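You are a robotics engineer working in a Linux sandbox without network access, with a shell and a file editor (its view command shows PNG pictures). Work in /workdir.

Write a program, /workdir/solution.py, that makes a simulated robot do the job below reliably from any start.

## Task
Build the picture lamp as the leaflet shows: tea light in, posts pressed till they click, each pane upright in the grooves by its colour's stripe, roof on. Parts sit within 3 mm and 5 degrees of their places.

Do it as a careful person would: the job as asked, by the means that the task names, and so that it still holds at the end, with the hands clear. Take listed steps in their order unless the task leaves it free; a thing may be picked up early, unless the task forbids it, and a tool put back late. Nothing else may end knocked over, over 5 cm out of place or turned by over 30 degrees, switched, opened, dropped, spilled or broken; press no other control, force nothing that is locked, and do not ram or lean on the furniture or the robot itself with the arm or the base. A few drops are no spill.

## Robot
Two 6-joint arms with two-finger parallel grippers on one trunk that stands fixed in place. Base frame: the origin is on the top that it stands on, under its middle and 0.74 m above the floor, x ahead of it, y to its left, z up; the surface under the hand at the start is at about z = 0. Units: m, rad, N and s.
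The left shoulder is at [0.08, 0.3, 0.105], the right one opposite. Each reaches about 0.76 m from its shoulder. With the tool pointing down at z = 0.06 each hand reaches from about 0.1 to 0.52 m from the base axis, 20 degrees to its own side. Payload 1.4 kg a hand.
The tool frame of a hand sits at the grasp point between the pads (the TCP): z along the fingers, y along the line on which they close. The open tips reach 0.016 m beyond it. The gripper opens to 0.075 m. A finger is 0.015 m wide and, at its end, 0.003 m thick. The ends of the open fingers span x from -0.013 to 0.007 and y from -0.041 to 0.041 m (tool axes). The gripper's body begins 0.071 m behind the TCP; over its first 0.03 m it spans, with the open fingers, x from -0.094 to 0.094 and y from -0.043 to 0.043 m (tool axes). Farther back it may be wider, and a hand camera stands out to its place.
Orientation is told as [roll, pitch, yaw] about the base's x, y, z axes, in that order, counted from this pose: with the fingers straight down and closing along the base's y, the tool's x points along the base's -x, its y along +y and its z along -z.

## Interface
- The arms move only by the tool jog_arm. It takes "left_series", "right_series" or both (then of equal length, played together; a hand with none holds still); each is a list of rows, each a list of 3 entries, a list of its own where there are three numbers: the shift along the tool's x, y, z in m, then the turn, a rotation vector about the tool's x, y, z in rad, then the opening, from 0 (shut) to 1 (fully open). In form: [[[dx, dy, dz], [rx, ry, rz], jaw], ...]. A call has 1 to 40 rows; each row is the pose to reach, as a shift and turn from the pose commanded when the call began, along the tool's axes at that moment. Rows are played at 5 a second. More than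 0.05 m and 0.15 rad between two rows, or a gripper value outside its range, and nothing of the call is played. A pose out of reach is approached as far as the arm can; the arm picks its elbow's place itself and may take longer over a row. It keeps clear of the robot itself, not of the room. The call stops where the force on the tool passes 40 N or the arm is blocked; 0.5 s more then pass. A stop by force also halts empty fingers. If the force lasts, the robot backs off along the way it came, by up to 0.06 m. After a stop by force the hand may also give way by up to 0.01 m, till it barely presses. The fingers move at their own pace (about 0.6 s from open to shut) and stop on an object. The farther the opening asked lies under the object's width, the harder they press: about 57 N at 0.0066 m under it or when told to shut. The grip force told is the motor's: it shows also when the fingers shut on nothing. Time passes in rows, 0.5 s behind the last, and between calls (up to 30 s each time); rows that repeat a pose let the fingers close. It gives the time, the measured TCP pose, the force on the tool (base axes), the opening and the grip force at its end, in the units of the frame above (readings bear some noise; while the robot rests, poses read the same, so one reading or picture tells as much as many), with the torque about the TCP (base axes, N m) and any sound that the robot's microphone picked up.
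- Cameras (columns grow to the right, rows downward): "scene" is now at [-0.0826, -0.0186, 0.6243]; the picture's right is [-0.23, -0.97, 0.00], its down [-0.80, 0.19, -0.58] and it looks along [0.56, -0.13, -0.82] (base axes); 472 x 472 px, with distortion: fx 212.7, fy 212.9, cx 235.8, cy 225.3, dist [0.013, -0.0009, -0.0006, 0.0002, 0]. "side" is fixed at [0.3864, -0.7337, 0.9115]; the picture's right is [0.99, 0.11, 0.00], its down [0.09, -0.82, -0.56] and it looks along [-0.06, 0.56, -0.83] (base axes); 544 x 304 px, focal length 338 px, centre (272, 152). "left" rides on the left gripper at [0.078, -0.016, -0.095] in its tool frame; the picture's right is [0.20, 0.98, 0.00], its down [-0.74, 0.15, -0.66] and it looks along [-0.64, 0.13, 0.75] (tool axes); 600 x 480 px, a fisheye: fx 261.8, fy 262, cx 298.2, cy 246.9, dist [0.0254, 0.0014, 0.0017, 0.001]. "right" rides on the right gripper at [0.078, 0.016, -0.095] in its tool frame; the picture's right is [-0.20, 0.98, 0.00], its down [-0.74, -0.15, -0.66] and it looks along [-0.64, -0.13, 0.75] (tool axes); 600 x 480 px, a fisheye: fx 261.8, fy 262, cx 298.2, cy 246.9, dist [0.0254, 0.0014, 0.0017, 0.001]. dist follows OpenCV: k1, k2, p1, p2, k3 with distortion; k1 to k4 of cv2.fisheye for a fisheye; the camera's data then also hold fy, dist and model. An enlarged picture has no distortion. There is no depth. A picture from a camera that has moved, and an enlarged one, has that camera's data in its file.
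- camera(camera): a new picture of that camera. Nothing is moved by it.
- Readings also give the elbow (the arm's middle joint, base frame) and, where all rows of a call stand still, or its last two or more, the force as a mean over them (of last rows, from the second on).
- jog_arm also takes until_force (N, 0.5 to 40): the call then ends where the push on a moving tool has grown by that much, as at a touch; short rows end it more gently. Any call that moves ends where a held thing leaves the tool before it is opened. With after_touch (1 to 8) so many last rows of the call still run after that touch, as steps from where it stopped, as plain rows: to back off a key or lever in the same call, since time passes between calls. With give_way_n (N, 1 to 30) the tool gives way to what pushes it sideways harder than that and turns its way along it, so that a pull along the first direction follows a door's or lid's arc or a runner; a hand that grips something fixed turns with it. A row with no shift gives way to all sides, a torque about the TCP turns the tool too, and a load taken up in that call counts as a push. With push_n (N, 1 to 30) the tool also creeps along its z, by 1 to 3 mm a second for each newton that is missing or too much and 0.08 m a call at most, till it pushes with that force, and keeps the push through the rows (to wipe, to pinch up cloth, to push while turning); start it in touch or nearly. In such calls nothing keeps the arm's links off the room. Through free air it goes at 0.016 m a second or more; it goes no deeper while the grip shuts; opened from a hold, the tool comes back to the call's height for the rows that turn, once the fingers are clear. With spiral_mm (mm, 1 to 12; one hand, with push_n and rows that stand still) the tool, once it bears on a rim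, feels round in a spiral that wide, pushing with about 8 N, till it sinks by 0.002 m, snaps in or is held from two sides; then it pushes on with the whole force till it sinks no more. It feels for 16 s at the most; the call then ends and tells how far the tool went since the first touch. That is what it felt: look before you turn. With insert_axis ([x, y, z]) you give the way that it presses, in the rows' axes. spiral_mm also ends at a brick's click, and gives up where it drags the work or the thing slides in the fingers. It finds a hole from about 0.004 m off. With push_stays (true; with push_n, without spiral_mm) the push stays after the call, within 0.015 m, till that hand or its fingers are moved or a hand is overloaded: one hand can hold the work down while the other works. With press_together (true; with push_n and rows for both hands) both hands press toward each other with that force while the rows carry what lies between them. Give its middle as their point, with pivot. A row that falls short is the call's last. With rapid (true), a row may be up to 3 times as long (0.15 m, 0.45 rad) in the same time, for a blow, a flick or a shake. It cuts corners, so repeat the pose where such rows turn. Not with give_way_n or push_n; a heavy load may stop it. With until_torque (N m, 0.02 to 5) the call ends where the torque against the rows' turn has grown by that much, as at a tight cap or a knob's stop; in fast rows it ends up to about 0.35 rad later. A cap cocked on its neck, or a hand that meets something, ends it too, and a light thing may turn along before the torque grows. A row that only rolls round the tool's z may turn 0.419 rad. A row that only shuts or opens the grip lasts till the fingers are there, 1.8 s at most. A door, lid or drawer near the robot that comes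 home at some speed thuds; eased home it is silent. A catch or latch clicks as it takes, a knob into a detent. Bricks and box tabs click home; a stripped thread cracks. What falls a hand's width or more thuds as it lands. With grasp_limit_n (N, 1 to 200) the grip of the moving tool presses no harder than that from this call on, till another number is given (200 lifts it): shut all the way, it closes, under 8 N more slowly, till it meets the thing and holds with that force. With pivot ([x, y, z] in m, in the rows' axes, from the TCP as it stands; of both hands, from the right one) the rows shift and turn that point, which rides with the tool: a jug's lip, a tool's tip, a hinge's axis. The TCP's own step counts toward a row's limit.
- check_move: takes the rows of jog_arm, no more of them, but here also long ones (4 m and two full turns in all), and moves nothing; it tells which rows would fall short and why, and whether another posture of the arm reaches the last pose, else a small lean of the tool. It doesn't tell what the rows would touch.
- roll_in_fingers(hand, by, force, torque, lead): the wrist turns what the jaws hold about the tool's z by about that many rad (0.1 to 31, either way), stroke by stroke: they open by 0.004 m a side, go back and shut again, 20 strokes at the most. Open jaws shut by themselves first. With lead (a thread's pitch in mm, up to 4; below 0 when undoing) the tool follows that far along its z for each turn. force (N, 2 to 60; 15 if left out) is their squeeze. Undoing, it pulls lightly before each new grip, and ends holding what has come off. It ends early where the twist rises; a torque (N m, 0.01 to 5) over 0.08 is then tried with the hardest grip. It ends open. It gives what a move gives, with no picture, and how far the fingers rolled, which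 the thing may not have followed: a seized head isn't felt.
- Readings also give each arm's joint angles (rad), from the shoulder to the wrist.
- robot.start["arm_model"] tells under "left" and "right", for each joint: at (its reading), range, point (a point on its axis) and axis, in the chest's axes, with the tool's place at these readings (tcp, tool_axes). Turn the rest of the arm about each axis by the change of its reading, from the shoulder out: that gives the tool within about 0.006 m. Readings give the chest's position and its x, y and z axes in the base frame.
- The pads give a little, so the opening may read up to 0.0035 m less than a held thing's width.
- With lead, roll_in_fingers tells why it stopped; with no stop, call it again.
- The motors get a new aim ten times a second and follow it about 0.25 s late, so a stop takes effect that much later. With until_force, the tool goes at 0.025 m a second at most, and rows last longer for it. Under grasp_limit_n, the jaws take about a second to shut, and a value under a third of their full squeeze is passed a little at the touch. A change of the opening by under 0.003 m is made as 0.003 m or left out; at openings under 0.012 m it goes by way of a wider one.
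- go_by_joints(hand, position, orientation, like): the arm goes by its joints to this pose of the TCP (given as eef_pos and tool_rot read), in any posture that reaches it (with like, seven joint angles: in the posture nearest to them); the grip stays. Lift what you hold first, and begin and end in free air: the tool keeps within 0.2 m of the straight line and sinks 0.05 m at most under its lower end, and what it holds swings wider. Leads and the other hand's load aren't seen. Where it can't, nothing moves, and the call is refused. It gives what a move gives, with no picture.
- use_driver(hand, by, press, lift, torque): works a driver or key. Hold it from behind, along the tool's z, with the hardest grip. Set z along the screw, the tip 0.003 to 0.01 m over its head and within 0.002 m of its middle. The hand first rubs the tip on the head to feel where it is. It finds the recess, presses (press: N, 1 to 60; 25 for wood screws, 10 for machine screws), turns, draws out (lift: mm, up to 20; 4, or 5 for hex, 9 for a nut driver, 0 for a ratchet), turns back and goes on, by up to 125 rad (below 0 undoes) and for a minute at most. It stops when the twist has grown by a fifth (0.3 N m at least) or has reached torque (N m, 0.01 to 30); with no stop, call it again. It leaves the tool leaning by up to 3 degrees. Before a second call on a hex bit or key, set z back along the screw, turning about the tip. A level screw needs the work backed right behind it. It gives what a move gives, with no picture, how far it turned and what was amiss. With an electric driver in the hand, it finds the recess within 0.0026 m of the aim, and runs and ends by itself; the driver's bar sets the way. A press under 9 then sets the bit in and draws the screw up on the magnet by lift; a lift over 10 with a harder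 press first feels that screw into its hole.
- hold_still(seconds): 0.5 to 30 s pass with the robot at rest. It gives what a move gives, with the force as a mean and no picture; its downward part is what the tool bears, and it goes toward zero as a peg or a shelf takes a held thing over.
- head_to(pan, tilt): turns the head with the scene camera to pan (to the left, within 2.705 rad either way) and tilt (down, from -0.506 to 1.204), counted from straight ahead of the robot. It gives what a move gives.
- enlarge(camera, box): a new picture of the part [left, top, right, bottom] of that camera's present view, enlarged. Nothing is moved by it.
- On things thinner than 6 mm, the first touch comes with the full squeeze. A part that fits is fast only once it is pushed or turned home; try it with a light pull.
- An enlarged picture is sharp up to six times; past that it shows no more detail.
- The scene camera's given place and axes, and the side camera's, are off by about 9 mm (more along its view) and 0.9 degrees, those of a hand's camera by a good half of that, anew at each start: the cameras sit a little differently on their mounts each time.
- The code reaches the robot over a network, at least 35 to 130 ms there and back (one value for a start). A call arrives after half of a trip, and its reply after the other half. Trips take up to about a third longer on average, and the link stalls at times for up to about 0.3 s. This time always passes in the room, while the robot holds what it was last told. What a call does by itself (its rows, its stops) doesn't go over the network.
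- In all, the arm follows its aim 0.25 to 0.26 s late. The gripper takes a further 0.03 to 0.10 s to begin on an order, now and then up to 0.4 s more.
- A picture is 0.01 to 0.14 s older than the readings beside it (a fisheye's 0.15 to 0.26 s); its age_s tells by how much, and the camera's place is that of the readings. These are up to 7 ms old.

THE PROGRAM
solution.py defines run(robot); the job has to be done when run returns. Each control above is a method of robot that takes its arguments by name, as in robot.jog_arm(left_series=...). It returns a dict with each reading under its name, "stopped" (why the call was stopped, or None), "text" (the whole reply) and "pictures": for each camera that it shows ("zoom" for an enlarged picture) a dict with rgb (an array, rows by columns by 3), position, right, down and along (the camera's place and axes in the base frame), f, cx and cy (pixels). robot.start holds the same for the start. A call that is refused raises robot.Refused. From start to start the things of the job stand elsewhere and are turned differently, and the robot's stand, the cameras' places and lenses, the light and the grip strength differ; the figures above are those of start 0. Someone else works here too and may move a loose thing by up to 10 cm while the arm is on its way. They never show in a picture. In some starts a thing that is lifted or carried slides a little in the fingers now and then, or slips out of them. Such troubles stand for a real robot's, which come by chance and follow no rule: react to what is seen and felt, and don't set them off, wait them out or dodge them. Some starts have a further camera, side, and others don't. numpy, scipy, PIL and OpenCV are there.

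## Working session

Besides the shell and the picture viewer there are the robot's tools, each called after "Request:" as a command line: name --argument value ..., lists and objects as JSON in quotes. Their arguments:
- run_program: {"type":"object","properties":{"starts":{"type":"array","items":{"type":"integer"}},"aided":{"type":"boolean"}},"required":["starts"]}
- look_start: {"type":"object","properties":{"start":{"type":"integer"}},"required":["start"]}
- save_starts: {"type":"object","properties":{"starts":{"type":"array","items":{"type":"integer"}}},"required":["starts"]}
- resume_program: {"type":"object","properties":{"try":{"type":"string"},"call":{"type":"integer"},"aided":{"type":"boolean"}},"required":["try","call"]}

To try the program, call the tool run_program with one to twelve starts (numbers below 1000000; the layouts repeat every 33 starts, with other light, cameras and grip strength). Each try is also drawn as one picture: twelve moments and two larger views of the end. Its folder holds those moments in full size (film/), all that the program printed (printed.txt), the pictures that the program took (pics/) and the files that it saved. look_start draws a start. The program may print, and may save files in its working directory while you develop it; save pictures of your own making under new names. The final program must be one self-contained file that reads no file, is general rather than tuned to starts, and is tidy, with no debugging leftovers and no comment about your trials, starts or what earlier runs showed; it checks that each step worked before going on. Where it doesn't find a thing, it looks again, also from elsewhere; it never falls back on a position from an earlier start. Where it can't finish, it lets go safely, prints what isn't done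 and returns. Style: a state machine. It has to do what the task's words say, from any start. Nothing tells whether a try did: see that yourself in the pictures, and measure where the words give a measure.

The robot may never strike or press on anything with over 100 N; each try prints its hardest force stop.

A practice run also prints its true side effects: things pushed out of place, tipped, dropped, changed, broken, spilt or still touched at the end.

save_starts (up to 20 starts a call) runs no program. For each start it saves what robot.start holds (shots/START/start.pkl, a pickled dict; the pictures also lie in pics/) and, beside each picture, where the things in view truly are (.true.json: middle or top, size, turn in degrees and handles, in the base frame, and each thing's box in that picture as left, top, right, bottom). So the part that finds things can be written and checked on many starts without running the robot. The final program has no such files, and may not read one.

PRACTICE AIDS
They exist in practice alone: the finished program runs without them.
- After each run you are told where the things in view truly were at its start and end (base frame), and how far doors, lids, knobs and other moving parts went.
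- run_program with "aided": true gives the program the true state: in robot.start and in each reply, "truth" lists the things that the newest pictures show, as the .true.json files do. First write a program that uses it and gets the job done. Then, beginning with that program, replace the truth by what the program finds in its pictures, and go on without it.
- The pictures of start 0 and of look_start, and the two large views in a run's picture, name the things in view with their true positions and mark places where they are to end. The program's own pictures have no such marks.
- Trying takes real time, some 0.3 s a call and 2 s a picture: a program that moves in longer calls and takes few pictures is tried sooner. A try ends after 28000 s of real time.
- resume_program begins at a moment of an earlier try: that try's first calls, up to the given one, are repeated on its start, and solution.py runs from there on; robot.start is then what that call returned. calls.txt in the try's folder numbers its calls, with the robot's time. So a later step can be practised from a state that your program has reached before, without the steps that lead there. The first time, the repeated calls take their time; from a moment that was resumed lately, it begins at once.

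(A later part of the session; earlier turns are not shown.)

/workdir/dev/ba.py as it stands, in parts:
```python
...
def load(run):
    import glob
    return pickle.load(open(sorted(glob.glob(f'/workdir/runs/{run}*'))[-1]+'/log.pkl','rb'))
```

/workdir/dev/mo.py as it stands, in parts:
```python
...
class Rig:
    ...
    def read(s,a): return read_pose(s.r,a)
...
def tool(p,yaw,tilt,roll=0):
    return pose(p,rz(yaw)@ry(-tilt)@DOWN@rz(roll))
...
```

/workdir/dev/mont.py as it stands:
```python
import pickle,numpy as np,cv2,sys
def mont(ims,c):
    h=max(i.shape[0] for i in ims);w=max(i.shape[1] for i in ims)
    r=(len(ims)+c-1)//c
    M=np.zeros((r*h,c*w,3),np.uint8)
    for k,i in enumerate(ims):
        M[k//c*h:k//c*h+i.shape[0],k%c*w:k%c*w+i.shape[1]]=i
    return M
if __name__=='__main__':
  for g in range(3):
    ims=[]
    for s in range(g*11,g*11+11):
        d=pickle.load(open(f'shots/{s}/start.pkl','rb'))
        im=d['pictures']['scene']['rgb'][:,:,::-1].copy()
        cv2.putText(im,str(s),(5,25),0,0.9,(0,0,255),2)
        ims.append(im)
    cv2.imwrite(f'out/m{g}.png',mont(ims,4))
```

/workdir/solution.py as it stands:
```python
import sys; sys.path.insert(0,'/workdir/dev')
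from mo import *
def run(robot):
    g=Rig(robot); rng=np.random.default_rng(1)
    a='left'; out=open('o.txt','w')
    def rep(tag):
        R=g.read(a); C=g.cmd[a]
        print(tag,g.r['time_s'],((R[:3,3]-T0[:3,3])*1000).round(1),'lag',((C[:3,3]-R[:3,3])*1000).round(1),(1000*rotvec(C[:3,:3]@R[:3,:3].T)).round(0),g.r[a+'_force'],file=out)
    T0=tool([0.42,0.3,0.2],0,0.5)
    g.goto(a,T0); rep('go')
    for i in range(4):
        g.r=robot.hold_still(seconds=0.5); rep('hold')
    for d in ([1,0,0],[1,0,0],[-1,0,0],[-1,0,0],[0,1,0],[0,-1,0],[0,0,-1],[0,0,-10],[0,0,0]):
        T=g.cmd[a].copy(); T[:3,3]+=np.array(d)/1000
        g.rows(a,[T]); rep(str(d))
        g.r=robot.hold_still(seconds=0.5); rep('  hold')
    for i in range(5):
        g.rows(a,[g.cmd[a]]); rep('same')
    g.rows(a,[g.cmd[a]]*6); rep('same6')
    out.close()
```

```bash
cd /workdir; cat runs/008*/o.txt
```

```text
go 1.4 [-0.2 -0.8 -2. ] lag [0.2 0.8 2. ] [ 8. -4. -6.] [3.2, -1.5, 1.8]
hold 2.4 [ 0.  -0.3 -1.4] lag [0.  0.3 1.4] [ 3. -3. -3.] [-0.9, -0.3, -1.3]
hold 3.5 [ 0.  -0.3 -1.4] lag [0.  0.3 1.4] [ 3. -3. -3.] [-1.5, 0.6, -2.2]
hold 4.6 [ 0.  -0.3 -1.4] lag [0.  0.3 1.4] [ 3. -3. -3.] [-1.2, -0.7, -3.0]
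hold 5.6 [ 0.  -0.3 -1.4] lag [0.  0.3 1.4] [ 3. -3. -3.] [-1.7, -0.7, -3.2]
[1, 0, 0] 6.4 [ 1.5 -0.4 -0.2] lag [-0.5  0.4  0.2] [ 3.  1. -3.] [-4.0, -1.5, -2.3]
  hold 7.5 [ 1.5 -0.4 -0.2] lag [-0.5  0.4  0.2] [ 3.  1. -3.] [-3.2, -0.3, -2.6]
[1, 0, 0] 8.3 [ 3.  -0.7  0.1] lag [-1.   0.7 -0.1] [ 4.  3. -0.] [-4.4, -0.7, -3.4]
  hold 9.3 [ 3.  -0.7  0.1] lag [-1.   0.7 -0.1] [ 4.  3. -0.] [-4.2, 0.1, -3.3]
[-1, 0, 0] 10.1 [ 2.5 -0.8 -0.2] lag [-1.5  0.8  0.2] [ 3.  0. -1.] [2.3, 0.4, 3.3]
  hold 11.2 [ 2.3 -0.6 -0.6] lag [-1.3  0.6  0.6] [ 3. -1. -1.] [2.0, -0.1, 1.8]
[-1, 0, 0] 11.9 [ 1.2 -0.8 -0.5] lag [-1.2  0.8  0.5] [ 3. -1.  1.] [4.1, -0.1, 1.7]
  hold 13.0 [ 1.2 -0.8 -0.5] lag [-1.2  0.8  0.5] [ 3. -1.  1.] [3.6, -1.0, 3.3]
[0, 1, 0] 13.8 [ 0.4  0.7 -0.8] lag [-0.4  0.3  0.8] [ 4. -3. -0.] [3.7, -0.4, 3.1]
  hold 14.8 [ 0.4  0.7 -0.8] lag [-0.4  0.3  0.8] [ 4. -3. -0.] [4.1, -0.8, 1.7]
[0, -1, 0] 15.7 [-0.1 -0.8 -0.9] lag [0.1 0.8 0.9] [ 2. -3.  3.] [-1.6, 0.8, -3.2]
  hold 16.8 [ 0.2 -0.9 -0.4] lag [-0.2  0.9  0.4] [ 2. -3.  3.] [-2.3, 1.2, -2.9]
[0, 0, -1] 17.5 [ 0.2 -0.7 -0.5] lag [-0.2  0.7 -0.5] [ 3. -3.  3.] [-1.5, 1.2, -2.6]
  hold 18.6 [ 0.2 -0.7 -0.5] lag [-0.2  0.7 -0.5] [ 3. -3.  3.] [-0.8, 0.5, -2.3]
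[0, 0, -10] 19.4 [ -1.1  -0.2 -12.2] lag [1.1 0.2 1.2] [  4. -10.   2.] [2.0, 0.2, 1.0]
  hold 20.4 [ -1.   -0.2 -12.2] lag [1.  0.2 1.2] [  4. -10.   2.] [-0.7, -0.1, -1.7]
[0, 0, 0] 21.2 [ -1.   -0.2 -12.2] lag [1.  0.2 1.2] [  4. -10.   2.] [-0.7, -0.2, -0.9]
  hold 22.3 [ -1.   -0.2 -12.2] lag [1.  0.2 1.2] [  4. -10.   2.] [0.3, -0.3, -2.9]
same 23.0 [ -1.   -0.2 -12.2] lag [1.  0.2 1.2] [  4. -10.   2.] [-0.5, 0.5, -2.0]
same 23.8 [ -1.   -0.2 -12.2] lag [1.  0.2 1.2] [  4. -10.   2.] [-1.2, -0.3, -1.5]
same 24.6 [ -1.   -0.2 -12.2] lag [1.  0.2 1.2] [  4. -10.   2.] [-0.2, -0.7, -1.2]
same 25.4 [ -1.   -0.2 -12.2] lag [1.  0.2 1.2] [  4. -10.   2.] [-0.7, -0.2, -1.6]
same 26.1 [ -1.   -0.2 -12.2] lag [1.  0.2 1.2] [  4. -10.   2.] [-0.4, 0.7, -1.4]
same6 27.9 [ -1.   -0.2 -12.2] lag [1.  0.2 1.2] [  4. -10.   2.] [-0.8, -1.0, -1.6]
```

```bash
cd /workdir
mkdir -p src; cat > src/a_geometry.py <<'E'
"""Builds the picture lamp: tea light, four posts, four panes, roof.

The head camera finds the parts. Each hand camera then measures them by fitting edge models, which
also tells how far the hand truly is from its readings. A planner picks the arm and the grasp, the
part in the fingers is lined up by sight, and the last millimetre is found by feel.
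"""
import itertools

import cv2
import numpy as np
from scipy.spatial.transform import Rotation

MM = 0.001
UP = np.array([0.0, 0.0, 1.0])
SIDES = ("left", "right")


# ---------------------------------------------------------------- poses

def rot(vector):
    return Rotation.from_rotvec(vector).as_matrix()


def rotvec(R):
    return Rotation.from_matrix(R).as_rotvec()


def rx(a):
    c, s = np.cos(a), np.sin(a)
    return np.array([[1, 0, 0], [0, c, -s], [0, s, c]])


def ry(a):
    c, s = np.cos(a), np.sin(a)
    return np.array([[c, 0, s], [0, 1, 0], [-s, 0, c]])


def rz(a):
    c, s = np.cos(a), np.sin(a)
    return np.array([[c, -s, 0], [s, c, 0], [0, 0, 1]])


def pose(position=(0, 0, 0), R=None):
    T = np.eye(4)
    T[:3, 3] = position
    if R is not None:
        T[:3, :3] = R
    return T


def inv(T):
    return pose(-T[:3, :3].T @ T[:3, 3], T[:3, :3].T)


def apply(T, points):
    return np.asarray(points, float) @ T[:3, :3].T + T[:3, 3]


def shifted(T, shift):
    return pose(T[:3, 3] + shift, T[:3, :3])


def twist(x, centre):
    """The motion that turns by x[3:] about centre and then shifts by x[:3]."""
    R = rot(x[3:])
    return pose(centre - R @ centre + x[:3], R)


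def gap(A, B):
    """Shift and rotation vector, in the outer axes, that take pose A to pose B."""
    return np.append(B[:3, 3] - A[:3, 3], rotvec(B[:3, :3] @ A[:3, :3].T))


def heading(T):
    return np.arctan2(T[1, 0] - T[0, 1], T[0, 0] + T[1, 1])


def levelled(T):
    """The pose of a thing that stands on the table, nearest to T."""
    return pose([T[0, 3], T[1, 3], 0.0], rz(heading(T)))


def lean_of(T):
    return np.arccos(np.clip(T[2, 2], -1, 1))


def norm(v):
    return np.linalg.norm(v, axis=-1)


def unit(v):
    return v / (norm(v)[..., None] + 1e-12)


def corners(low, high):
    return np.array(list(itertools.product(*zip(low, high))), float)


# ---------------------------------------------------------------- kinematics
# Joints, the same for both arms: yaw, shoulder, elbow, wrist pitch, wrist lean, roll.

DOWN = np.diag([-1.0, 1.0, -1.0])
SHOULDER = {"left": np.array([0.06, 0.3, 0.105]), "right": np.array([0.06, -0.3, 0.105])}
SHOULDER_AHEAD, UPPER_ARM, FOREARM, FOREARM_BEND, WRIST = 0.02, 0.264, 0.25224, 0.2402, 0.0739
WRIST_TO_TCP = np.array([0.044, 0.0, 0.1663])
JOINT_LOW = np.array([-1.9, -1.0, 0.5, -1.536, -1.536, -2.059])
JOINT_HIGH = np.array([1.9, 2.0, 3.0, 1.536, 1.536, 2.059])


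def links(side, q):
    """Shoulder, elbow, the pose of the wrist's link and the pose of the tool."""
    Z = rz(q[0])
    shoulder = SHOULDER[side] + Z[:, 0] * SHOULDER_AHEAD
    elbow = shoulder + (Z @ ry(q[1]))[:, 2] * UPPER_ARM
    wrist = pose(elbow + (Z @ ry(q[1] + q[2] - FOREARM_BEND))[:, 2] * FOREARM, Z @ ry(q[1] + q[2] + q[3]))
    R = wrist[:3, :3] @ rx(q[4]) @ rz(q[5])
    return shoulder, elbow, wrist, pose(wrist[:3, 3] + wrist[:3, 2] * WRIST + R @ WRIST_TO_TCP, R)


def forward(side, q):
    return links(side, q)[3]


def joints(side, T):
    """The joint angles for a tool pose; beyond reach, those of the stretched arm."""
    hub = T[:3, 3] - T[:3, :3] @ WRIST_TO_TCP - SHOULDER[side]
    yaw = np.arctan2(hub[1], hub[0])
    M = rz(-yaw) @ T[:3, :3]
    pitch = (np.arctan2(M[0, 2], M[2, 2]) + np.pi / 2) % (2 * np.pi) - np.pi / 2
    x = np.hypot(hub[0], hub[1]) - SHOULDER_AHEAD - WRIST * np.sin(pitch)
    z = hub[2] - WRIST * np.cos(pitch)
    cosine = np.clip((x * x + z * z - UPPER_ARM ** 2 - FOREARM ** 2) / (2 * UPPER_ARM * FOREARM), -1, 1)
    bend = np.arccos(cosine)
    lift = np.arctan2(x, z) - np.arctan2(FOREARM * np.sin(bend), UPPER_ARM + FOREARM * cosine)
    elbow = bend + FOREARM_BEND
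    return np.array([yaw, lift, elbow, pitch - lift - elbow,
                     np.arcsin(np.clip(-M[1, 2], -1, 1)), np.arctan2(M[1, 0], M[1, 1])])


def slack(q):
    """How far the joint nearest to its end is from it."""
    return np.minimum(q - JOINT_LOW, JOINT_HIGH - q).min()
E
cat > src/b_shapes.py <<'E'
# ---------------------------------------------------------------- colours

LIGHT, DARK, RED, GREEN, BLUE, YELLOW, WOOD, BROWN, BRASS, FLAME = range(10)
PANE_COLOURS = {RED: "red", GREEN: "green", BLUE: "blue", YELLOW: "yellow"}
# Per material: the range of its brightness (the table's is 1), its tint as (R-G, G-B) / (R+G+B),
# the range of that tint's strength, and how far a tint may stray.
MATERIALS = {
    LIGHT: ((0.55, 1.6), (0.0, 0.0), (0, 1), 0.022),
    DARK: ((0.0, 0.42), (0.0, -0.005), (0, 1), 0.03),
    RED: ((0.12, 0.7), (0.40, 0.0), (0.55, 1.3), 0.04),
    GREEN: ((0.12, 0.65), (-0.2, 0.17), (0.45, 1.4), 0.04),
    BLUE: ((0.15, 0.75), (-0.1, -0.23), (0.5, 1.4), 0.04),
    YELLOW: ((0.3, 1.0), (0.07, 0.29), (0.65, 1.25), 0.028),
    WOOD: ((0.42, 1.0), (0.06, 0.09), (0.75, 1.4), 0.018),
    BROWN: ((0.06, 0.5), (0.125, 0.07), (0.5, 1.4), 0.025),
    BRASS: ((0.08, 0.6), (0.11, 0.27), (0.65, 1.3), 0.035),
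    FLAME: ((0.55, 1.2), (0.12, 0.18), (0.7, 1.35), 0.022),
}
LEVELS, BRIGHTEST = 64, 1.6


def colour_table():
    """For each colour, how likely each material is to show it."""
    steps = ((np.arange(LEVELS, dtype=np.float32) + 0.5) / LEVELS) ** 2 * BRIGHTEST
    r, g, b = (c.ravel() for c in np.meshgrid(steps, steps, steps, indexing="ij"))
    level = (r + g + b) / 3
    tint = np.stack([r - g, g - b], 1) / (3 * level + 0.06)[:, None]
    table = np.zeros((len(level), len(MATERIALS)), np.float32)
    for material, (levels, middle, strengths, spread) in MATERIALS.items():
        middle = np.array(middle)
        strength = np.clip(tint @ middle / (middle @ middle + 1e-9), *strengths)
        stray = norm(tint - strength[:, None] * middle) / (spread + 0.002 / (level + 0.03))
        shade = (level - np.clip(level, *levels)) / 0.05
        table[:, material] = np.exp(-0.5 * (stray ** 2 + shade ** 2))
    return table / (0.05 + np.maximum(table.sum(1, keepdims=True), table.max(1, keepdims=True)))


COLOUR_TABLE = colour_table()


def colour_index(rgb):
    steps = np.minimum(np.sqrt(np.maximum(rgb, 0) / BRIGHTEST) * LEVELS, LEVELS - 1).astype(np.int32)
    return (steps[..., 0] * LEVELS + steps[..., 1]) * LEVELS + steps[..., 2]


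# ---------------------------------------------------------------- shapes

def oblong(x0, x1, y0, y1, z):
    return np.array([[x0, y0, z], [x1, y0, z], [x1, y1, z], [x0, y1, z]]) * MM


def square(half, z):
    return oblong(-half, half, -half, half, z)


def circle(radius, z, count=36):
    a = np.arange(count) * 2 * np.pi / count
    return np.stack([radius * np.cos(a), radius * np.sin(a), np.full(count, z)], 1) * MM


QUARTERS = [rz(k * np.pi / 2) for k in range(4)]
SMOOTH, CREASE, OUTLINE = range(3)


class Shape:
    """A rigid part made of convex solids, with points sampled along its edges and over its faces."""

    def __init__(self, pitch):
        self.pitch = pitch * MM
        self.solids, self.edge_rows, self.face_rows, self.vertices = [], [], [], []

    def edge(self, a, b, n1, n2, outward, material, kind):
        count = max(1, round(norm(b - a) / self.pitch))
        for t in (np.arange(count) + 0.5) / count:
            self.edge_rows.append([*(a + (b - a) * t), *unit(b - a), *n1, *n2, *unit(outward), material, kind])

    def face(self, loop, normal, material):
        """Spreads points over a convex polygon, as many as its area calls for."""
        middle, rng = loop.mean(0), np.random.default_rng(len(self.face_rows))
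        for a, b in zip(loop, np.roll(loop, -1, 0)):
            area = norm(np.cross(a - middle, b - middle)) / 2
            for _ in range(int(area / (2.5 * self.pitch) ** 2 + rng.random())):
                weights = rng.dirichlet([1.3, 1, 1])
                self.face_rows.append([*(weights @ [middle, a, b]), *normal, material])

    def solid(self, lower, upper, material, sides=CREASE, rims=CREASE, top=True):
        """A convex solid between two loops that run anticlockwise about the way from lower to upper."""
        count = len(lower)
        walls = [np.array([lower[i], lower[(i + 1) % count], upper[(i + 1) % count], upper[i]])
                 for i in range(count)]
        loops = walls + [lower[::-1], upper]
        normals = [unit(np.cross(loop, np.roll(loop, -1, 0)).sum(0)) for loop in loops]
        self.solids.append((np.array([[*n, -n @ loop.mean(0)] for n, loop in zip(normals, loops)]), material))
        self.vertices += [*lower, *upper]
        for loop, normal in list(zip(loops, normals))[:None if top else -1]:
            self.face(loop, normal, material)
        for wall, n, before in zip(walls, normals, np.roll(normals[:count], 1, 0)):
            self.edge(wall[0], wall[3], n, before, n + before, material, sides)
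            self.edge(wall[0], wall[1], n, normals[-2], n + normals[-2], material, rims)
            self.edge(wall[3], wall[2], n, normals[-1], n + normals[-1], material, rims)

    def mark(self, loop, material, kind=OUTLINE, inside=True):
        """A flat loop, seen from the side on which it runs anticlockwise, with the material inside or outside."""
        normal = unit(np.cross(loop, np.roll(loop, -1, 0)).sum(0))
        for a, b in zip(loop, np.roll(loop, -1, 0)):
            self.edge(a, b, normal, normal, np.cross(b - a, normal) * (1 if inside else -1), material, kind)

    def done(self):
        """Drops the points that are buried in the part itself, and packs the rest into arrays."""
        edges, faces = np.array(self.edge_rows), np.array(self.face_rows)
        for planes, material in self.solids:
            def buried(points):
                return (points @ planes[:, :3].T + planes[:, 3]).max(1) < 0.05 * MM
            edges = edges[~(buried(edges[:, :3] + edges[:, 12:15] * 0.15 * MM) & (edges[:, 15] == material)
                            & (norm(edges[:, 6:9] - edges[:, 9:12]) > 0))]
            faces = faces[~buried(faces[:, :3] + faces[:, 3:6] * 0.15 * MM)]
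        self.edges, self.faces = edges, faces
        self.planes = np.vstack([planes for planes, _ in self.solids])
        self.first_plane = np.cumsum([0] + [len(planes) for planes, _ in self.solids[:-1]])
        self.low, self.high = np.min(self.vertices, 0), np.max(self.vertices, 0)
        self.box = corners(self.low, self.high)
        return self

    def hides(self, points, eye):
        """Which of the points this part hides from the eye; all in the part's own frame."""
        reach = norm(self.high - self.low) / 2
        middle, rays = (self.low + self.high) / 2, eye - points
        along = np.clip(((middle - points) * rays).sum(1) / (rays ** 2).sum(1), 0, 1)
        near = norm(points + rays * along[:, None] - middle) < reach
        hidden = np.zeros(len(points), bool)
        if near.any():
            start = points[near] @ self.planes[:, :3].T + self.planes[:, 3]
            rate = rays[near] @ self.planes[:, :3].T + 1e-12
            cross = -start / rate
            enter = np.maximum.reduceat(np.where(rate < 0, cross, 0), self.first_plane, 1)
            leave = np.minimum.reduceat(np.where(rate > 0, cross, 1), self.first_plane, 1)
            hidden[near] = (np.maximum(enter, 0) < np.minimum(leave, 1)).any(1)
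        return hidden
E
cat > src/c_parts.py <<'E'
# ---------------------------------------------------------------- the parts (measures in mm)

DECK, RING_TOP, SOCKET = 19.0, 25.0, 48.0
POST_LENGTH, PEG, POST_HALF = 110.0, 10.0, 8.0
PANE_HALF, PANE_THICK, PANE_HEIGHT = 43.5, 3.0, 98.0
LIGHT_RADIUS, LIGHT_HEIGHT = 19.0, 20.0
ROOF_HEIGHT, KNOB_RADIUS, KNOB_FOOT, ROOF_SEAT = 56.0, 10.0, 36.0, 8.0
POST_SLOTS, PANE_SLOTS, SLOT_FLOOR = (-67.5, -22.5, 22.5, 67.5), (-63.0, -21.0, 21.0, 63.0), 5.0


def base_shape(colours):
    """The base, with stripes of these colours on its sides +x, +y, -x and -y."""
    shape = Shape(3)
    shape.solid(square(70, 0), square(70, DECK), DARK)
    for R, colour in zip(QUARTERS, colours):
        shape.solid(oblong(56, 67.1, -33.1, 33.1, DECK) @ R.T, oblong(56, 67.1, -33.1, 33.1, DECK + 0.6) @ R.T,
                    colour, SMOOTH, SMOOTH)
        shape.mark((square(5.4, DECK) + [SOCKET * MM, SOCKET * MM, 0]) @ R.T, DARK, CREASE)
    shape.mark(circle(24.1, RING_TOP), BRASS, CREASE)
    shape.mark(circle(19.8, RING_TOP), BRASS, CREASE, inside=False)
    return shape.done()


def post_shape():
    shape = Shape(2.5)
    neck = POST_LENGTH - 6
    shape.solid(square(5, 0), square(5, PEG), BROWN)
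    shape.solid(square(4, PEG), square(4, POST_LENGTH), BROWN, SMOOTH, SMOOTH)
    for R in QUARTERS:
        foot, shoulder = (oblong(2.1, POST_HALF, 2.1, POST_HALF, z) @ R.T for z in (PEG, neck))
        shape.solid(foot, shoulder, BROWN)
        shape.solid(shoulder, oblong(3.4, 6.9, 3.4, 6.9, POST_LENGTH) @ R.T, BROWN)
    return shape.done()


def pane_shape(colour):
    shape = Shape(2.5)
    w, t = PANE_HALF, PANE_THICK / 2
    shape.solid(oblong(-w, w, -t, t, 0), oblong(-w, w, -t, t, PANE_HEIGHT), colour, SMOOTH, SMOOTH)
    shape.face_rows = [row for row in shape.face_rows if abs(row[0]) > 34 * MM or abs(row[2] - 49 * MM) > 40 * MM]
    for R in QUARTERS[::2]:
        window = np.array([[-34, -t, 9], [34, -t, 9], [34, -t, 89], [-34, -t, 89]]) * MM
        shape.mark(window @ R.T, colour, inside=False)
    return shape.done()


def light_shape():
    shape = Shape(1.5)
    shape.solid(circle(LIGHT_RADIUS, 0), circle(LIGHT_RADIUS, LIGHT_HEIGHT), LIGHT, SMOOTH, SMOOTH)
    for (r0, z0), (r1, z1) in itertools.pairwise([(2.5, 20), (4.2, 25), (3.2, 30), (0.4, 36)]):
        shape.solid(circle(r0, z0, 12), circle(r1, z1, 12), FLAME, SMOOTH, SMOOTH)
    return shape.done()


def roof_shape():
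    shape = Shape(3)
    shape.solid(square(61, 0), square(61, 10), BROWN)
    shape.solid(square(66, 10), square(66, 14), BROWN)
    shape.solid(square(66, 14), square(14, KNOB_FOOT), BROWN)
    shape.pitch = 1.5 * MM
    shape.solid(circle(KNOB_RADIUS, KNOB_FOOT, 24), circle(KNOB_RADIUS, ROOF_HEIGHT, 24), BRASS, SMOOTH, SMOOTH)
    return shape.done()


def block_shape(half_x, half_y, height):
    shape = Shape(3.5)
    shape.solid(*(oblong(-half_x, half_x, -half_y, half_y, z) for z in (0, height)), WOOD)
    return shape.done()


def finger_shape(sign):
    """One finger in the tool frame, with the jaws shut; sign tells on which side of y it lies."""
    shape = Shape(2)
    sections = [(-60, -66, 7, 28), (-5, -20, 7, 5.5), (16, -3, 7, 2)]
    loops = [oblong(x0, x1, *sorted((0, sign * thick)), z) for z, x0, x1, thick in sections]
    for lower, upper in itertools.pairwise(loops):
        shape.solid(lower, upper, DARK, SMOOTH, SMOOTH)
    return shape.done()


def palm_shape():
    shape = Shape(20)
    shape.solid(oblong(-94, 8, -48, 48, -85), oblong(-94, 8, -48, 48, -58), DARK)
    return shape.done()


POST, TEA_LIGHT, ROOF, PALM = post_shape(), light_shape(), roof_shape(), palm_shape()
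PANES = {colour: pane_shape(colour) for colour in PANE_COLOURS}
POST_HOLDER, PANE_HOLDER = block_shape(95, 30, 30), block_shape(55, 80, 24)
FINGERS = {sign: finger_shape(sign) for sign in (-1, 1)}
E
cat > src/d_vision.py <<'E'
# ---------------------------------------------------------------- pictures
# A "body" is a pair: a shape and its pose.

class Lens:
    """A camera's projection and its place as the readings give it."""

    def __init__(self, data):
        U, _, V = np.linalg.svd(np.array([data["right"], data["down"], data["along"]], float).T)
        self.T = pose(data["position"], U @ V)
        self.focal = np.array([data["f"], data.get("fy") or data["f"]])
        self.centre = np.array([data["cx"], data["cy"]]) - 0.5
        self.size = np.array(data["rgb"].shape[1::-1])
        self.model, self.dist = data.get("model"), data.get("dist")

    def pixels(self, points):
        """Where points, given in the camera's axes, fall in the picture."""
        k, xy = self.dist, points[..., :2]
        if self.model == "fisheye":
            radius = norm(xy) + 1e-12
            a = np.arctan2(radius, points[..., 2])
            xy = xy * (a * (1 + k[0] * a ** 2 + k[1] * a ** 4 + k[2] * a ** 6 + k[3] * a ** 8) / radius)[..., None]
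        else:
            xy = xy / np.maximum(points[..., 2:], 1e-3)
            if k is not None:
                r2 = np.minimum((xy ** 2).sum(-1, keepdims=True), 4)
                xy = xy * (1 + k[0] * r2 + k[1] * r2 ** 2)
        return xy * self.focal + self.centre

    def contains(self, uv, border=2):
        inside = ((uv >= border) & (uv <= self.size - 1 - border)).all(-1)
        return inside & (norm(uv - self.centre) < 0.48 * self.size[0]) if self.model == "fisheye" else inside


def table_colour(rgb):
    """The colour of the grey table, which fills most of a wide picture."""
    pixels = cv2.blur(rgb, (5, 5))[::4, ::4].reshape(-1, 3).astype(np.float32) + 1
    level = pixels.mean(1)
    pixels = pixels[(np.ptp(pixels, axis=1) < 0.25 * level) & (level > 0.55 * np.percentile(level, 90))]
    return np.median(pixels / pixels.mean(1, keepdims=True), 0) * np.percentile(pixels.mean(1), 60)


class Picture(Lens):
    """A picture with its colours measured against the table's."""

    def __init__(self, data, white):
        super().__init__(data)
        self.rgb = cv2.GaussianBlur(data["rgb"].astype(np.float32), (0, 0), 0.7) / white.astype(np.float32)
        self.index = colour_index(cv2.GaussianBlur(self.rgb, (0, 0), 0.7))

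    def likeness(self, points, materials):
        """How well the pixels at points (camera axes) match the materials, and which are in the picture."""
        uv = self.pixels(points)
        inside = self.contains(uv, 0)
        u, v = np.moveaxis(np.where(inside[..., None], uv + 0.5, 0).astype(np.int32), -1, 0)
        return COLOUR_TABLE[self.index[v, u], materials], inside


def hidden(points, eye, bodies):
    points = points + unit(eye - points) * 0.6 * MM
    result = np.zeros(len(points), bool)
    for shape, T in bodies:
        back = inv(T)
        result[~result] = shape.hides(apply(back, points[~result]), apply(back, eye))
    return result


class Edges:
    """The edge points of some bodies that can be seen from an eye."""

    def __init__(self, bodies, eye, screens=()):
        rows = []
        for number, (shape, T) in enumerate(bodies):
            e = shape.edges
            view = apply(inv(T), eye) - e[:, :3]
            first, second = (e[:, 6:9] * view).sum(1) > 0, (e[:, 9:12] * view).sum(1) > 0
            outline = (first != second) | (first & (e[:, 16] == OUTLINE))
            keep = outline | (first & second & (e[:, 16] == CREASE))
            e, R = e[keep], T[:3, :3]
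            rows.append(np.column_stack([apply(T, e[:, :3]), e[:, 3:6] @ R.T, e[:, 12:15] @ R.T, e[:, 15],
                                         outline[keep], np.full(len(e), number)]))
        rows = np.vstack(rows)
        across = unit(np.cross(rows[:, 3:6], eye - rows[:, :3]))
        across *= np.sign((across * rows[:, 6:9]).sum(1))[:, None]
        keep = ~hidden(rows[:, :3] + across * 0.1 * MM, eye, bodies)
        for side in (-1, 1):
            keep[keep] = ~hidden((rows[:, :3] + side * across * 0.8 * MM)[keep], eye, screens)
        rows, self.across = rows[keep], across[keep]
        self.points, self.along = rows[:, :3], rows[:, 3:6]
        self.material, self.outline, self.body = rows[:, 9].astype(int), rows[:, 10] > 0, rows[:, 11].astype(int)


def face_points(bodies, eye, screens=()):
    """The points on the bodies' faces that can be seen from an eye, and their materials."""
    points, materials = [], []
    for shape, T in bodies:
        f = shape.faces
        f = f[(unit(apply(inv(T), eye) - f[:, :3]) * f[:, 3:6]).sum(1) > 0.15]
        points.append(apply(T, f[:, :3]))
        materials.append(f[:, 6].astype(int))
    points, materials = np.vstack(points), np.concatenate(materials)
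    keep = ~hidden(points, eye, [*bodies, *screens])
    return points[keep], materials[keep]


def find_edges(picture, to_camera, edges, reach):
    """Seeks each edge point within reach pixels across its edge.

    Gives the pixels found, the unit normals there, which points are in the picture and which were found.
    """
    uv, along, across = (picture.pixels(apply(to_camera, edges.points + step * 0.1 * MM))
                         for step in (0, edges.along, edges.across))
    along = unit(along - uv)
    normal = np.stack([along[:, 1], -along[:, 0]], 1)
    normal *= np.sign((normal * (across - uv)).sum(1))[:, None]
    steps = np.arange(-reach - 2.5, reach + 2.6, 0.5)
    profile = 0
    for aside in (-1.5, 0, 1.5):
        at = (uv[:, None] + normal[:, None] * steps[:, None] + along[:, None] * aside).astype(np.float32)
        profile = profile + cv2.remap(picture.rgb, at, None, cv2.INTER_LINEAR, borderMode=cv2.BORDER_REPLICATE) / 3
    like = COLOUR_TABLE[colour_index(profile), edges.material[:, None]]
    contrast = norm(profile[:, 7:-3] - profile[:, 3:-7])
    strength = contrast / (0.25 + profile[:, 5:-5].mean(2))
    inner, outer, steps = like[:, :-10], like[:, 10:], steps[5:-5]
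    fitting = np.where(edges.outline[:, None], (inner + 0.03) * (1.25 - outer), np.maximum(inner, outer) + 0.03)
    peak = np.zeros_like(contrast, bool)
    peak[:, 1:-1] = (contrast[:, 1:-1] >= contrast[:, :-2]) & (contrast[:, 1:-1] > contrast[:, 2:])
    score = peak * (strength > 0.04) * np.minimum(strength, 0.5) * fitting * np.exp(-0.7 * (steps / reach) ** 2)
    row, best = np.arange(len(uv)), np.clip(score.argmax(1), 1, len(steps) - 2)
    a, b, c = (contrast[row, best + k] for k in (-1, 0, 1))
    offset = steps[best] + np.clip(0.25 * (a - c) / np.minimum(a - 2 * b + c, -1e-9), -0.25, 0.25)
    inside = picture.contains(uv, 4)
    return uv + normal * offset[:, None], normal, inside, inside & (score[row, best] > 0.005)


class Fit:
    """Fits bodies that move as one to pictures taken from one place.

    spread: how far the bodies may be expected to be off, as shifts along and turns about the given axes.
    Results: motion (takes the bodies to where they are seen), centre and information (of a twist about
    that centre), support (the share of the outline that was found; also per body, as shares and counts).
    """

    def __init__(self, pictures, camera, bodies, spread, screens=(), reaches=(10, 6, 3, 2), axes=np.eye(3),
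                 centre=None):
        self.motion, self.information = np.eye(4), np.zeros((6, 6))
        self.support, self.count = 0.0, 0
        self.shares, self.counts = np.zeros(len(bodies)), np.zeros(len(bodies))
        if centre is None:
            centre = np.mean([apply(T, shape.box).mean(0) for shape, T in bodies], 0)
        prior = np.kron(np.eye(2), axes).T / np.asarray(spread, float)[:, None]
        x, back = np.zeros(6), inv(camera)
        self.centre = centre
        for reach in reaches:
            start = twist(x, centre)
            edges = Edges([(shape, start @ T) for shape, T in bodies], camera[:3, 3], screens)
            if len(edges.points) < 8:
                return
            found = [find_edges(picture, back, edges, reach) for picture in pictures]
            points = apply(inv(start), edges.points)

            def misses(x):
                seen = apply(back @ twist(x, centre), points)
                return np.concatenate([((picture.pixels(seen) - uv) * normal).sum(1)
                                       for picture, (uv, normal, _, _) in zip(pictures, found)])

            inside, good = (np.concatenate([f[k] for f in found]) for k in (2, 3))
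            J = np.stack([misses(x + step) - misses(x) for step in np.eye(6) * 1e-5], 1) / 1e-5
            for scale in np.geomspace(reach / 2, max(reach / 6, 0.45), 5):
                miss = misses(x)
                weight = good / (1 + (miss / scale) ** 2) ** 2 / (3 * scale) ** 2
                self.information = J.T @ (J * weight[:, None])
                x = x - np.linalg.solve(self.information + prior.T @ prior,
                                        J.T @ (weight * miss) + prior.T @ prior @ x)
        self.motion, self.centre = twist(x, centre), centre + x[:3]
        body = np.tile(edges.body, len(pictures))
        judged = inside & np.tile(edges.outline, len(pictures))
        hits = judged & good & (np.abs(misses(x)) < 1.0)
        self.counts = np.bincount(body[judged], minlength=len(bodies))
        self.shares = np.bincount(body[hits], minlength=len(bodies)) / np.maximum(self.counts, 1)
        self.count, self.support = int(judged.sum()), hits.sum() / max(judged.sum(), 1)


class Pattern:
    """What colours to expect where on and around some bodies, each material weighing about the same."""

    def __init__(self, bodies, eye, screens=(), margin=3 * MM, most=260):
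        points, materials = face_points(bodies, eye, screens)
        edges = Edges(bodies, eye, screens)
        around = (edges.points + edges.across * margin)[edges.outline]
        beside = edges.material[edges.outline]
        far = eye + (around - eye) * 3
        free = (beside != LIGHT) & ~hidden(far, eye, [body for body in bodies if len(body[0].solids) > 1])
        groups = [(points[materials == m], m, 1) for m in np.unique(materials)]
        groups += [(around[free & (beside == m)], m, -1) for m in np.unique(beside[free])]
        shares = np.array([len(group[0]) for group in groups]) ** 0.5
        rows = [np.zeros((0, 5))]
        for (points, material, sign), share in zip(groups, shares / max(shares.sum(), 1)):
            points = points[np.unique(np.linspace(0, len(points) - 1, int(most * share) + 1).astype(int))]
            rows.append(np.column_stack([points, np.full((len(points), 2), [material, sign * share / len(points)])]))
        rows = np.vstack(rows)
        self.points, self.material, self.weight = rows[:, :3], rows[:, 3].astype(int), rows[:, 4]

    def scores(self, picture, camera, shifts):
        """From 0 to 1, how well the picture shows the pattern at each of the shifts."""
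        back = inv(camera)
        points = (apply(back, self.points)[None] + (shifts @ back[:3, :3].T)[:, None]).astype(np.float32)
        like, inside = picture.likeness(points, self.material)
        return np.where(inside, np.where(self.weight > 0, like, 1 - like), 0.4) @ np.abs(self.weight)


def grid(radius, step, axes=np.eye(3)):
    ticks = np.arange(-round(radius / step), round(radius / step) + 1) * step
    shifts = np.array([[x, y, 0] for x in ticks for y in ticks])
    return shifts[norm(shifts) <= radius + step / 2] @ axes.T


def sweep(picture, camera, bodies, centre, radius, step, turns=(0,), screens=()):
    """Slides and turns bodies over the table; gives the motion that fits the picture best, and its score."""
    shifts, best = grid(radius, step), (np.eye(4), -1)
    for turn in turns:
        turned = twist(np.array([0, 0, 0, 0, 0, turn]), centre)
        pattern = Pattern([(shape, turned @ T) for shape, T in bodies], camera[:3, 3], screens, max(step, 2.5 * MM))
        scores = pattern.scores(picture, camera, shifts) - 0.01 * (norm(shifts) / radius) ** 2
        if scores.max() > best[1]:
            best = shifted(turned, shifts[scores.argmax()]), scores.max()
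    return best
E
cat > dev/build.py <<'E'
import glob,sys
src='\n\n'.join(open(f).read().rstrip()+'\n' for f in sorted(glob.glob('/workdir/src/*.py')))
open('/workdir/dev/lamp.py','w').write(src)
if len(sys.argv)>1:
    extra='' if sys.argv[1]=='final' else ''.join('\n\n'+open(f).read() for f in sys.argv[1:])
    open('/workdir/solution.py','w').write(src+extra)
E
cat > dev/vis.py <<'E'
import os; os.environ['OMP_NUM_THREADS']='1'; os.environ['OPENBLAS_NUM_THREADS']='1'
import sys,pickle,glob,time,json; sys.path.insert(0,'/workdir/dev')
from lamp import *
from mont import mont
np.set_printoptions(precision=4,suppress=True,linewidth=200)
def load(run): return pickle.load(open(sorted(glob.glob(f'/workdir/runs/{run}*'))[-1]+'/log.pkl','rb'))
def draw(pic,cam,bodies,screens=(),sc=1.0,crop=False,gamma=0.8,text=''):
    im=(np.clip(pic.rgb/1.3,0,1)**gamma*255).astype('u1')[:,:,::-1]
    im=cv2.resize(im,None,fx=sc,fy=sc,interpolation=cv2.INTER_CUBIC)
    if bodies:
        e=Edges(bodies,cam[:3,3],screens)
        uv=(pic.pixels(apply(inv(cam),e.points))+0.5)*sc-0.5
        for p,o in zip(np.clip(uv,-1e4,1e4),e.outline): cv2.circle(im,(int(p[0]*16),int(p[1]*16)),10,(255,0,255) if o else (255,255,0),-1,cv2.LINE_AA,4)
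        if crop and len(uv):
            lo=np.maximum(uv.min(0)-20,0).astype(int);hi=(uv.max(0)+20).astype(int); im=im[lo[1]:hi[1],lo[0]:hi[0]].copy()
    if text: cv2.putText(im,text,(4,14),0,0.45,(0,0,255),1)
    return im
def save(ims,c=3,name='a'): cv2.imwrite(f'/workdir/out/{name}.png',mont(ims,c))
def P(l): return Picture(l['pic'],table_colour(l['pic']['rgb']))
def planar(x,y,deg,z=0): return pose([x,y,z],rz(np.radians(deg)))
def moved(M,bodies): return [(s,M@T) for s,T in bodies]
E
python3 dev/build.py; cat > dev/t.py <<'E'
t0=__import__('time').time()
from vis import *
print('import',time.time()-t0, [len(s.edges) for s in (POST,ROOF,TEA_LIGHT,PANES[RED])])
L=load('007_start18')
print([table_colour(l['pic']['rgb']).round(0) for l in L])
L=load('005')
B=base_shape([BLUE,GREEN,YELLOW,RED])
H=planar(0.212,0.184,-121); G=planar(0.266,-0.41,-96)
cases=[(0,[(B,planar(0.225,-0.063,-132))]),(10,[(TEA_LIGHT,planar(0.332,-0.239,0))]),(16,[(ROOF,planar(0.428,0.117,-91))]),
 (13,[(POST_HOLDER,H)]+[(POST,H@pose([x*MM,0,0.005])) for x in POST_SLOTS]),
 (12,[(PANE_HOLDER,G)]+[(PANES[c],G@pose([0,y*MM,0.005])) for c,y in zip([BLUE,YELLOW,RED,GREEN],PANE_SLOTS)]),(20,[(B,planar(0.225,-0.063,-132))])]
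ims=[]
for i,b in cases:
    t=time.time(); p=P(L[i]); c=b[0][1][:3,3]
    M,s=sweep(p,p.T,b,c,0.03,0.003,np.radians([-6,-3,0,3,6])); b=moved(M,b); t1=time.time()
    f=Fit([p],p.T,b,[0.01]*3+[0.06]*3); print(i,round(s,2),round(f.support,2),f.count,f.shares.round(2),round(t1-t,2),round(time.time()-t1,2))
    ims.append(draw(p,p.T,moved(f.motion,b),sc=1.6,crop=True))
save(ims)
E
cd dev; python3 t.py
```

```text
import 0.7088017463684082 [620, 1080, 816, 536]
[array([135., 132., 127.], dtype=float32), array([141., 138., 132.], dtype=float32), array([128., 125., 119.], dtype=float32), array([120., 118., 113.], dtype=float32), array([138., 134., 129.], dtype=float32), array([151., 146., 140.], dtype=float32), array([130., 125., 120.], dtype=float32), array([148., 142., 137.], dtype=float32), array([136., 134., 130.], dtype=float32), array([139., 138., 134.], dtype=float32), array([136., 136., 133.], dtype=float32), array([139., 140., 140.], dtype=float32), array([140., 141., 141.], dtype=float32)]
0 0.85 0.9 416 [0.9] 0.05 0.02
10 0.94 0.05 148 [0.05] 0.04 0.01
16 0.77 0.7 252 [0.7] 0.05 0.02
13 0.82 0.94 734 [1.   0.96 0.85 0.94 0.92] 0.08 0.04
12 0.86 0.5 719 [0.93 0.55 0.32 0.27 0.53] 0.06 0.03
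20 0.72 0.38 416 [0.38] 0.05 0.02
```

View /workdir/out/a.png

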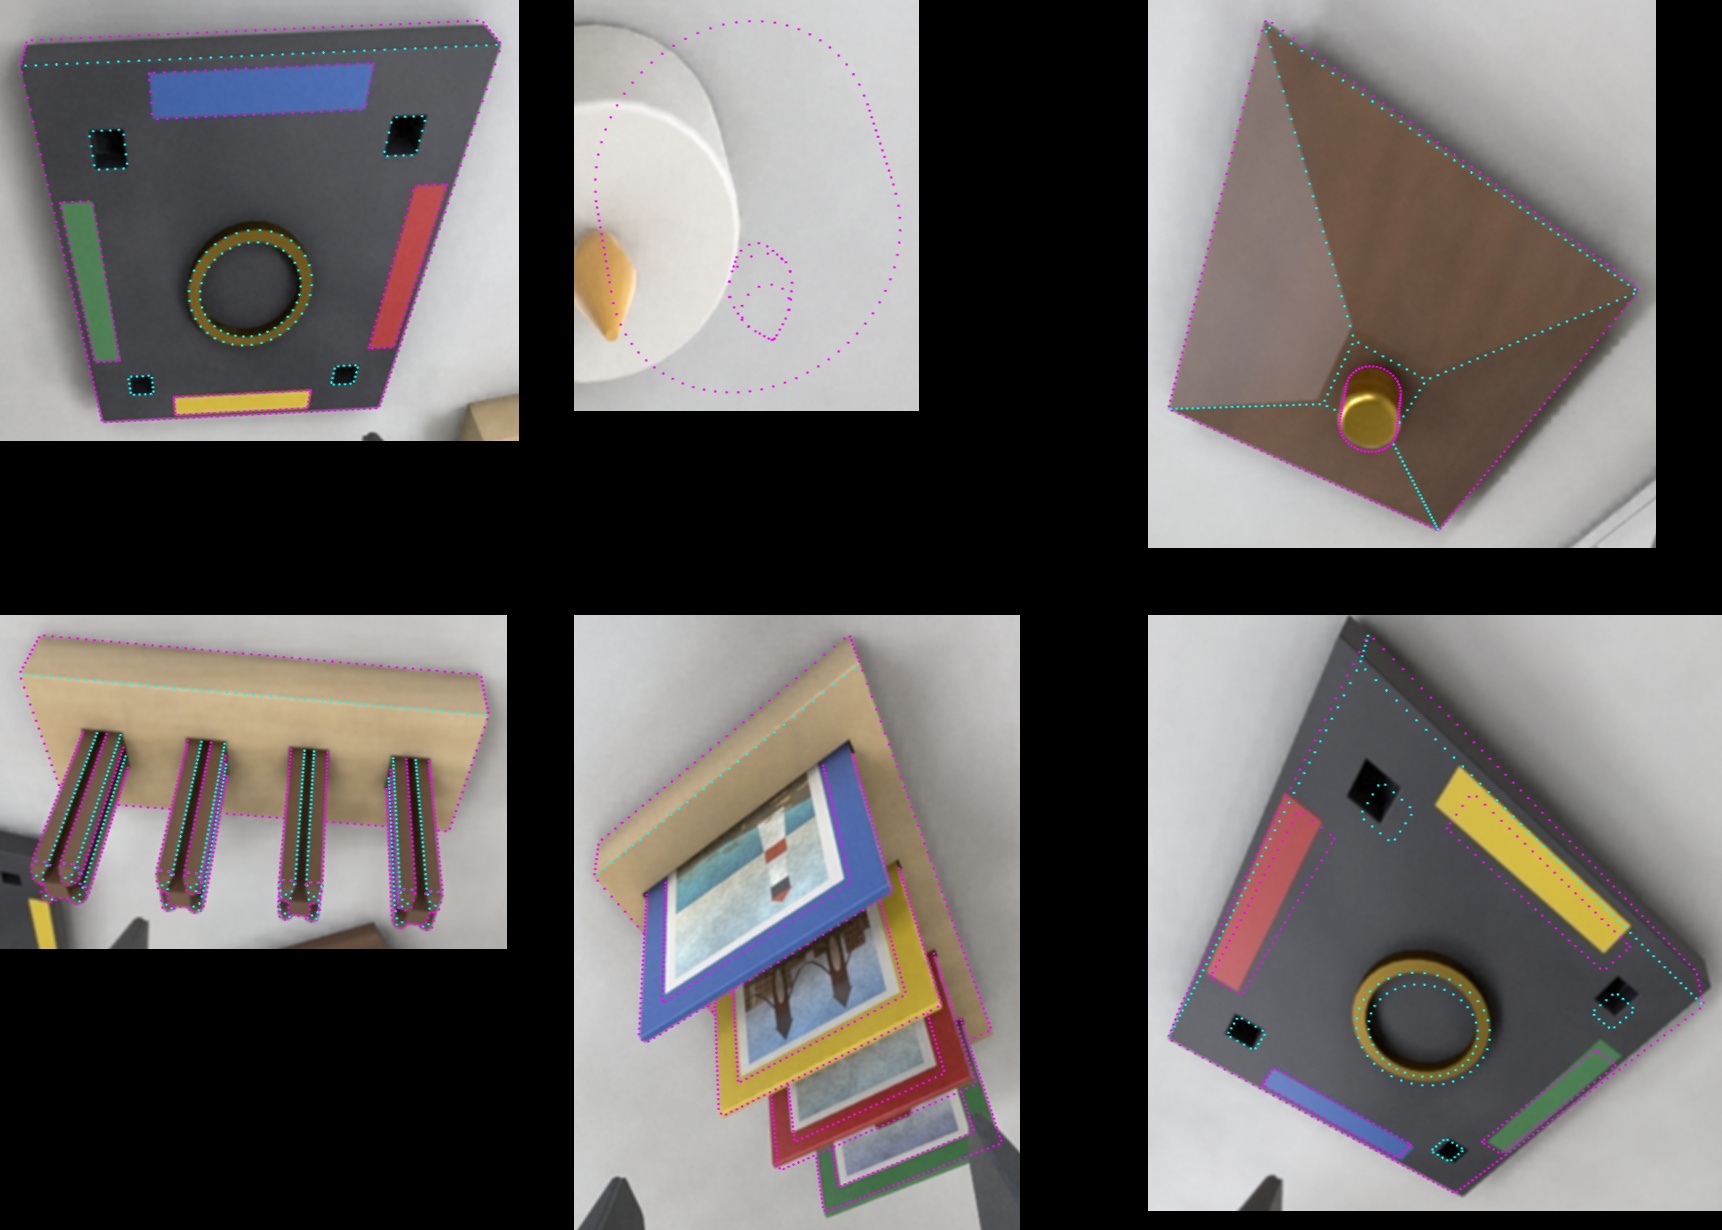

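```bash
cd /workdir
cat > dev/meas.py <<'E'
from vis import *
from scipy.spatial import cKDTree
def measure(builder,par,free,views,reaches=(6,4,3,2,2),spread=(.01,.01,.01,.06,.06,.06),pri=3.0):
    """views: list of [picture,camera,pose,screens]; poses updated in place"""
    par=dict(par)
    for reach in reaches:
        S=builder(par); dS=[]
        for k in free:
            for h in (1e-3,-1e-3):
                S2=builder({**par,k:par[k]+h})
                if S2.edges.shape==S.edges.shape: break
            dS.append((S2.edges[:,:3]-S.edges[:,:3])/h)
        tree=cKDTree(S.edges[:,:3]); n=len(free); rows=[];rhs=[]
        for v,(pic,cam,T,scr) in enumerate(views):
            e=Edges([(S,T)],cam[:3,3],scr); uv,nr,ins,good=find_edges(pic,inv(cam),e,reach)
            idx=tree.query(apply(inv(T),e.points))[1]
            m=lambda X:((pic.pixels(apply(inv(cam),X))-uv)*nr).sum(1)
            r=m(e.points); J=np.zeros((len(r),n+6*len(views)))
            for j,d in enumerate(dS): J[:,j]=(m(e.points+d[idx]@T[:3,:3].T*1e-2)-r)/1e-2
            for j in range(6): J[:,n+6*v+j]=(m(apply(twist(np.eye(6)[j]*1e-5,T[:3,3]),e.points))-r)/1e-5
            rows.append(J[good]);rhs.append(r[good])
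        J=np.vstack(rows);r=np.concatenate(rhs); x=np.zeros(J.shape[1])
        Pm=np.diag(np.concatenate([np.full(n,pri),np.tile(spread,len(views))])**-2.)
        for sc in np.geomspace(reach/2,max(reach/5,0.4),6):
            w=1/(1+((r+J@x)/sc)**2)**2
            x=-np.linalg.solve(J.T@(J*w[:,None])+Pm,J.T@(w*r))
        for k,d in zip(free,x): par[k]+=d
        for v,view in enumerate(views): view[2]=twist(x[n+6*v:n+6*v+6],view[2][:3,3])@view[2]
    res=np.abs(r+J@x)
    print('med',np.median(res).round(2),'in1',(res<1).mean().round(2),{k:round(float(par[k]),2) for k in free})
    return par
def start(l,S,T,reaches=(24,16,10,6,4),radius=0.03):
    p=P(l); M,s=sweep(p,p.T,[(S,T)],T[:3,3],radius,0.002,np.radians([-6,-3,0,3,6]))
    f=Fit([p],p.T,[(S,M@T)],[0.01]*3+[0.05]*3,reaches=reaches); print(round(s,2),round(f.support,2),end=' | ')
    return [p,p.T,f.motion@M@T,()]
E
cat > dev/t.py <<'E'
from meas import *
L=load('005')
def base(p):
    s=Shape(3); D=19
    s.solid(square(70,p['z0']),square(70,D),DARK)
    for R,c in zip(QUARTERS,[BLUE,GREEN,YELLOW,RED]):
        s.solid(*(oblong(p['s0'],p['s1'],-p['sl'],p['sl'],z)@R.T for z in (D,D+p['zs'])),c,SMOOTH,SMOOTH)
        s.mark((square(p['w'],D)+[p['h']*MM,p['h']*MM,0])@R.T,DARK,CREASE)
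    s.mark(circle(p['r1'],p['rz']),BRASS,CREASE); s.mark(circle(p['r0'],p['rz']),BRASS,CREASE,inside=False)
    return s.done()
par=dict(z0=2,s0=56,s1=67.1,sl=33.1,zs=0.6,w=5.4,h=48,r1=24.1,r0=19.8,rz=25)
V=[start(l,base(par),planar(0.225,-0.063,-132)) for l in L if 'base' in l['tag']]
measure(base,par,list(par),V)
def roof(p):
    s=Shape(3)
    s.solid(square(p['sk'],0),square(p['sk'],p['z1']),BROWN)
    s.solid(square(66,p['z1']),square(66,p['z2']),BROWN)
    s.solid(square(66,p['z2']),square(p['t'],p['z3']),BROWN)
    s.pitch=1.5*MM
    s.solid(circle(p['r'],p['z3'],24),circle(p['r'],56,24),BRASS,SMOOTH,SMOOTH)
    return s.done()
par=dict(sk=61,z1=10,z2=13,t=15,z3=36,r=10)
V=[start(l,roof(par),planar(0.428,0.117,-91)) for l in L if 'roof' in l['tag']]
Z=[dict(pic={**json.load(open(f'/workdir/runs/003_start9/pics/009_zoom.json')),'rgb':cv2.imread('/workdir/runs/003_start9/pics/009_zoom.png')[:,:,::-1].copy()})]
V.append(start(Z[0],roof(par),planar(0.428,0.117,-91)))
par=measure(roof,par,list(par),V)
ims=[draw(V[i][0],V[i][1],[(roof(par),V[i][2])],sc=1.6,crop=True) for i in (3,4)]
im=P(L[10]).rgb; 
m=(im[...,0]-im[...,2])>0.35; c=im[m]; t=np.stack([c[:,0]-c[:,1],c[:,1]-c[:,2]],1)/(c.sum(1)+.06)[:,None]; print('flame',np.percentile(c.mean(1),[5,50,95]),np.percentile(t,[5,50,95],axis=0))
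ims.append(draw(P(L[11]),None,[]))
save(ims)
E
cd dev; python3 t.py
```

```text
0.83 1.0 | 0.85 0.99 | 0.85 0.94 | 0.87 1.0 | 0.85 0.99 | 0.88 1.0 | 0.87 0.94 | 0.86 1.0 | 0.8 0.87 | 0.74 0.94 | 0.78 0.95 | 0.74 0.87 | 0.67 0.7 | med 0.11 in1 0.97 {'z0': 3.24, 's0': 56.12, 's1': 67.08, 'sl': 33.01, 'zs': 0.69, 'w': 5.43, 'h': 48.08, 'r1': 24.15, 'r0': 19.89, 'rz': 25.15}
0.76 0.64 | 0.8 0.64 | 0.73 0.81 | 0.74 0.64 | 0.76 0.61 | med 0.19 in1 0.92 {'sk': 60.65, 'z1': 15.38, 'z2': 15.45, 't': 15.9, 'z3': 35.07, 'r': 10.46}
flame [0.5764 0.6648 0.9433] [[0.0741 0.0897]
 [0.1242 0.1625]
 [0.1329 0.1814]]
```

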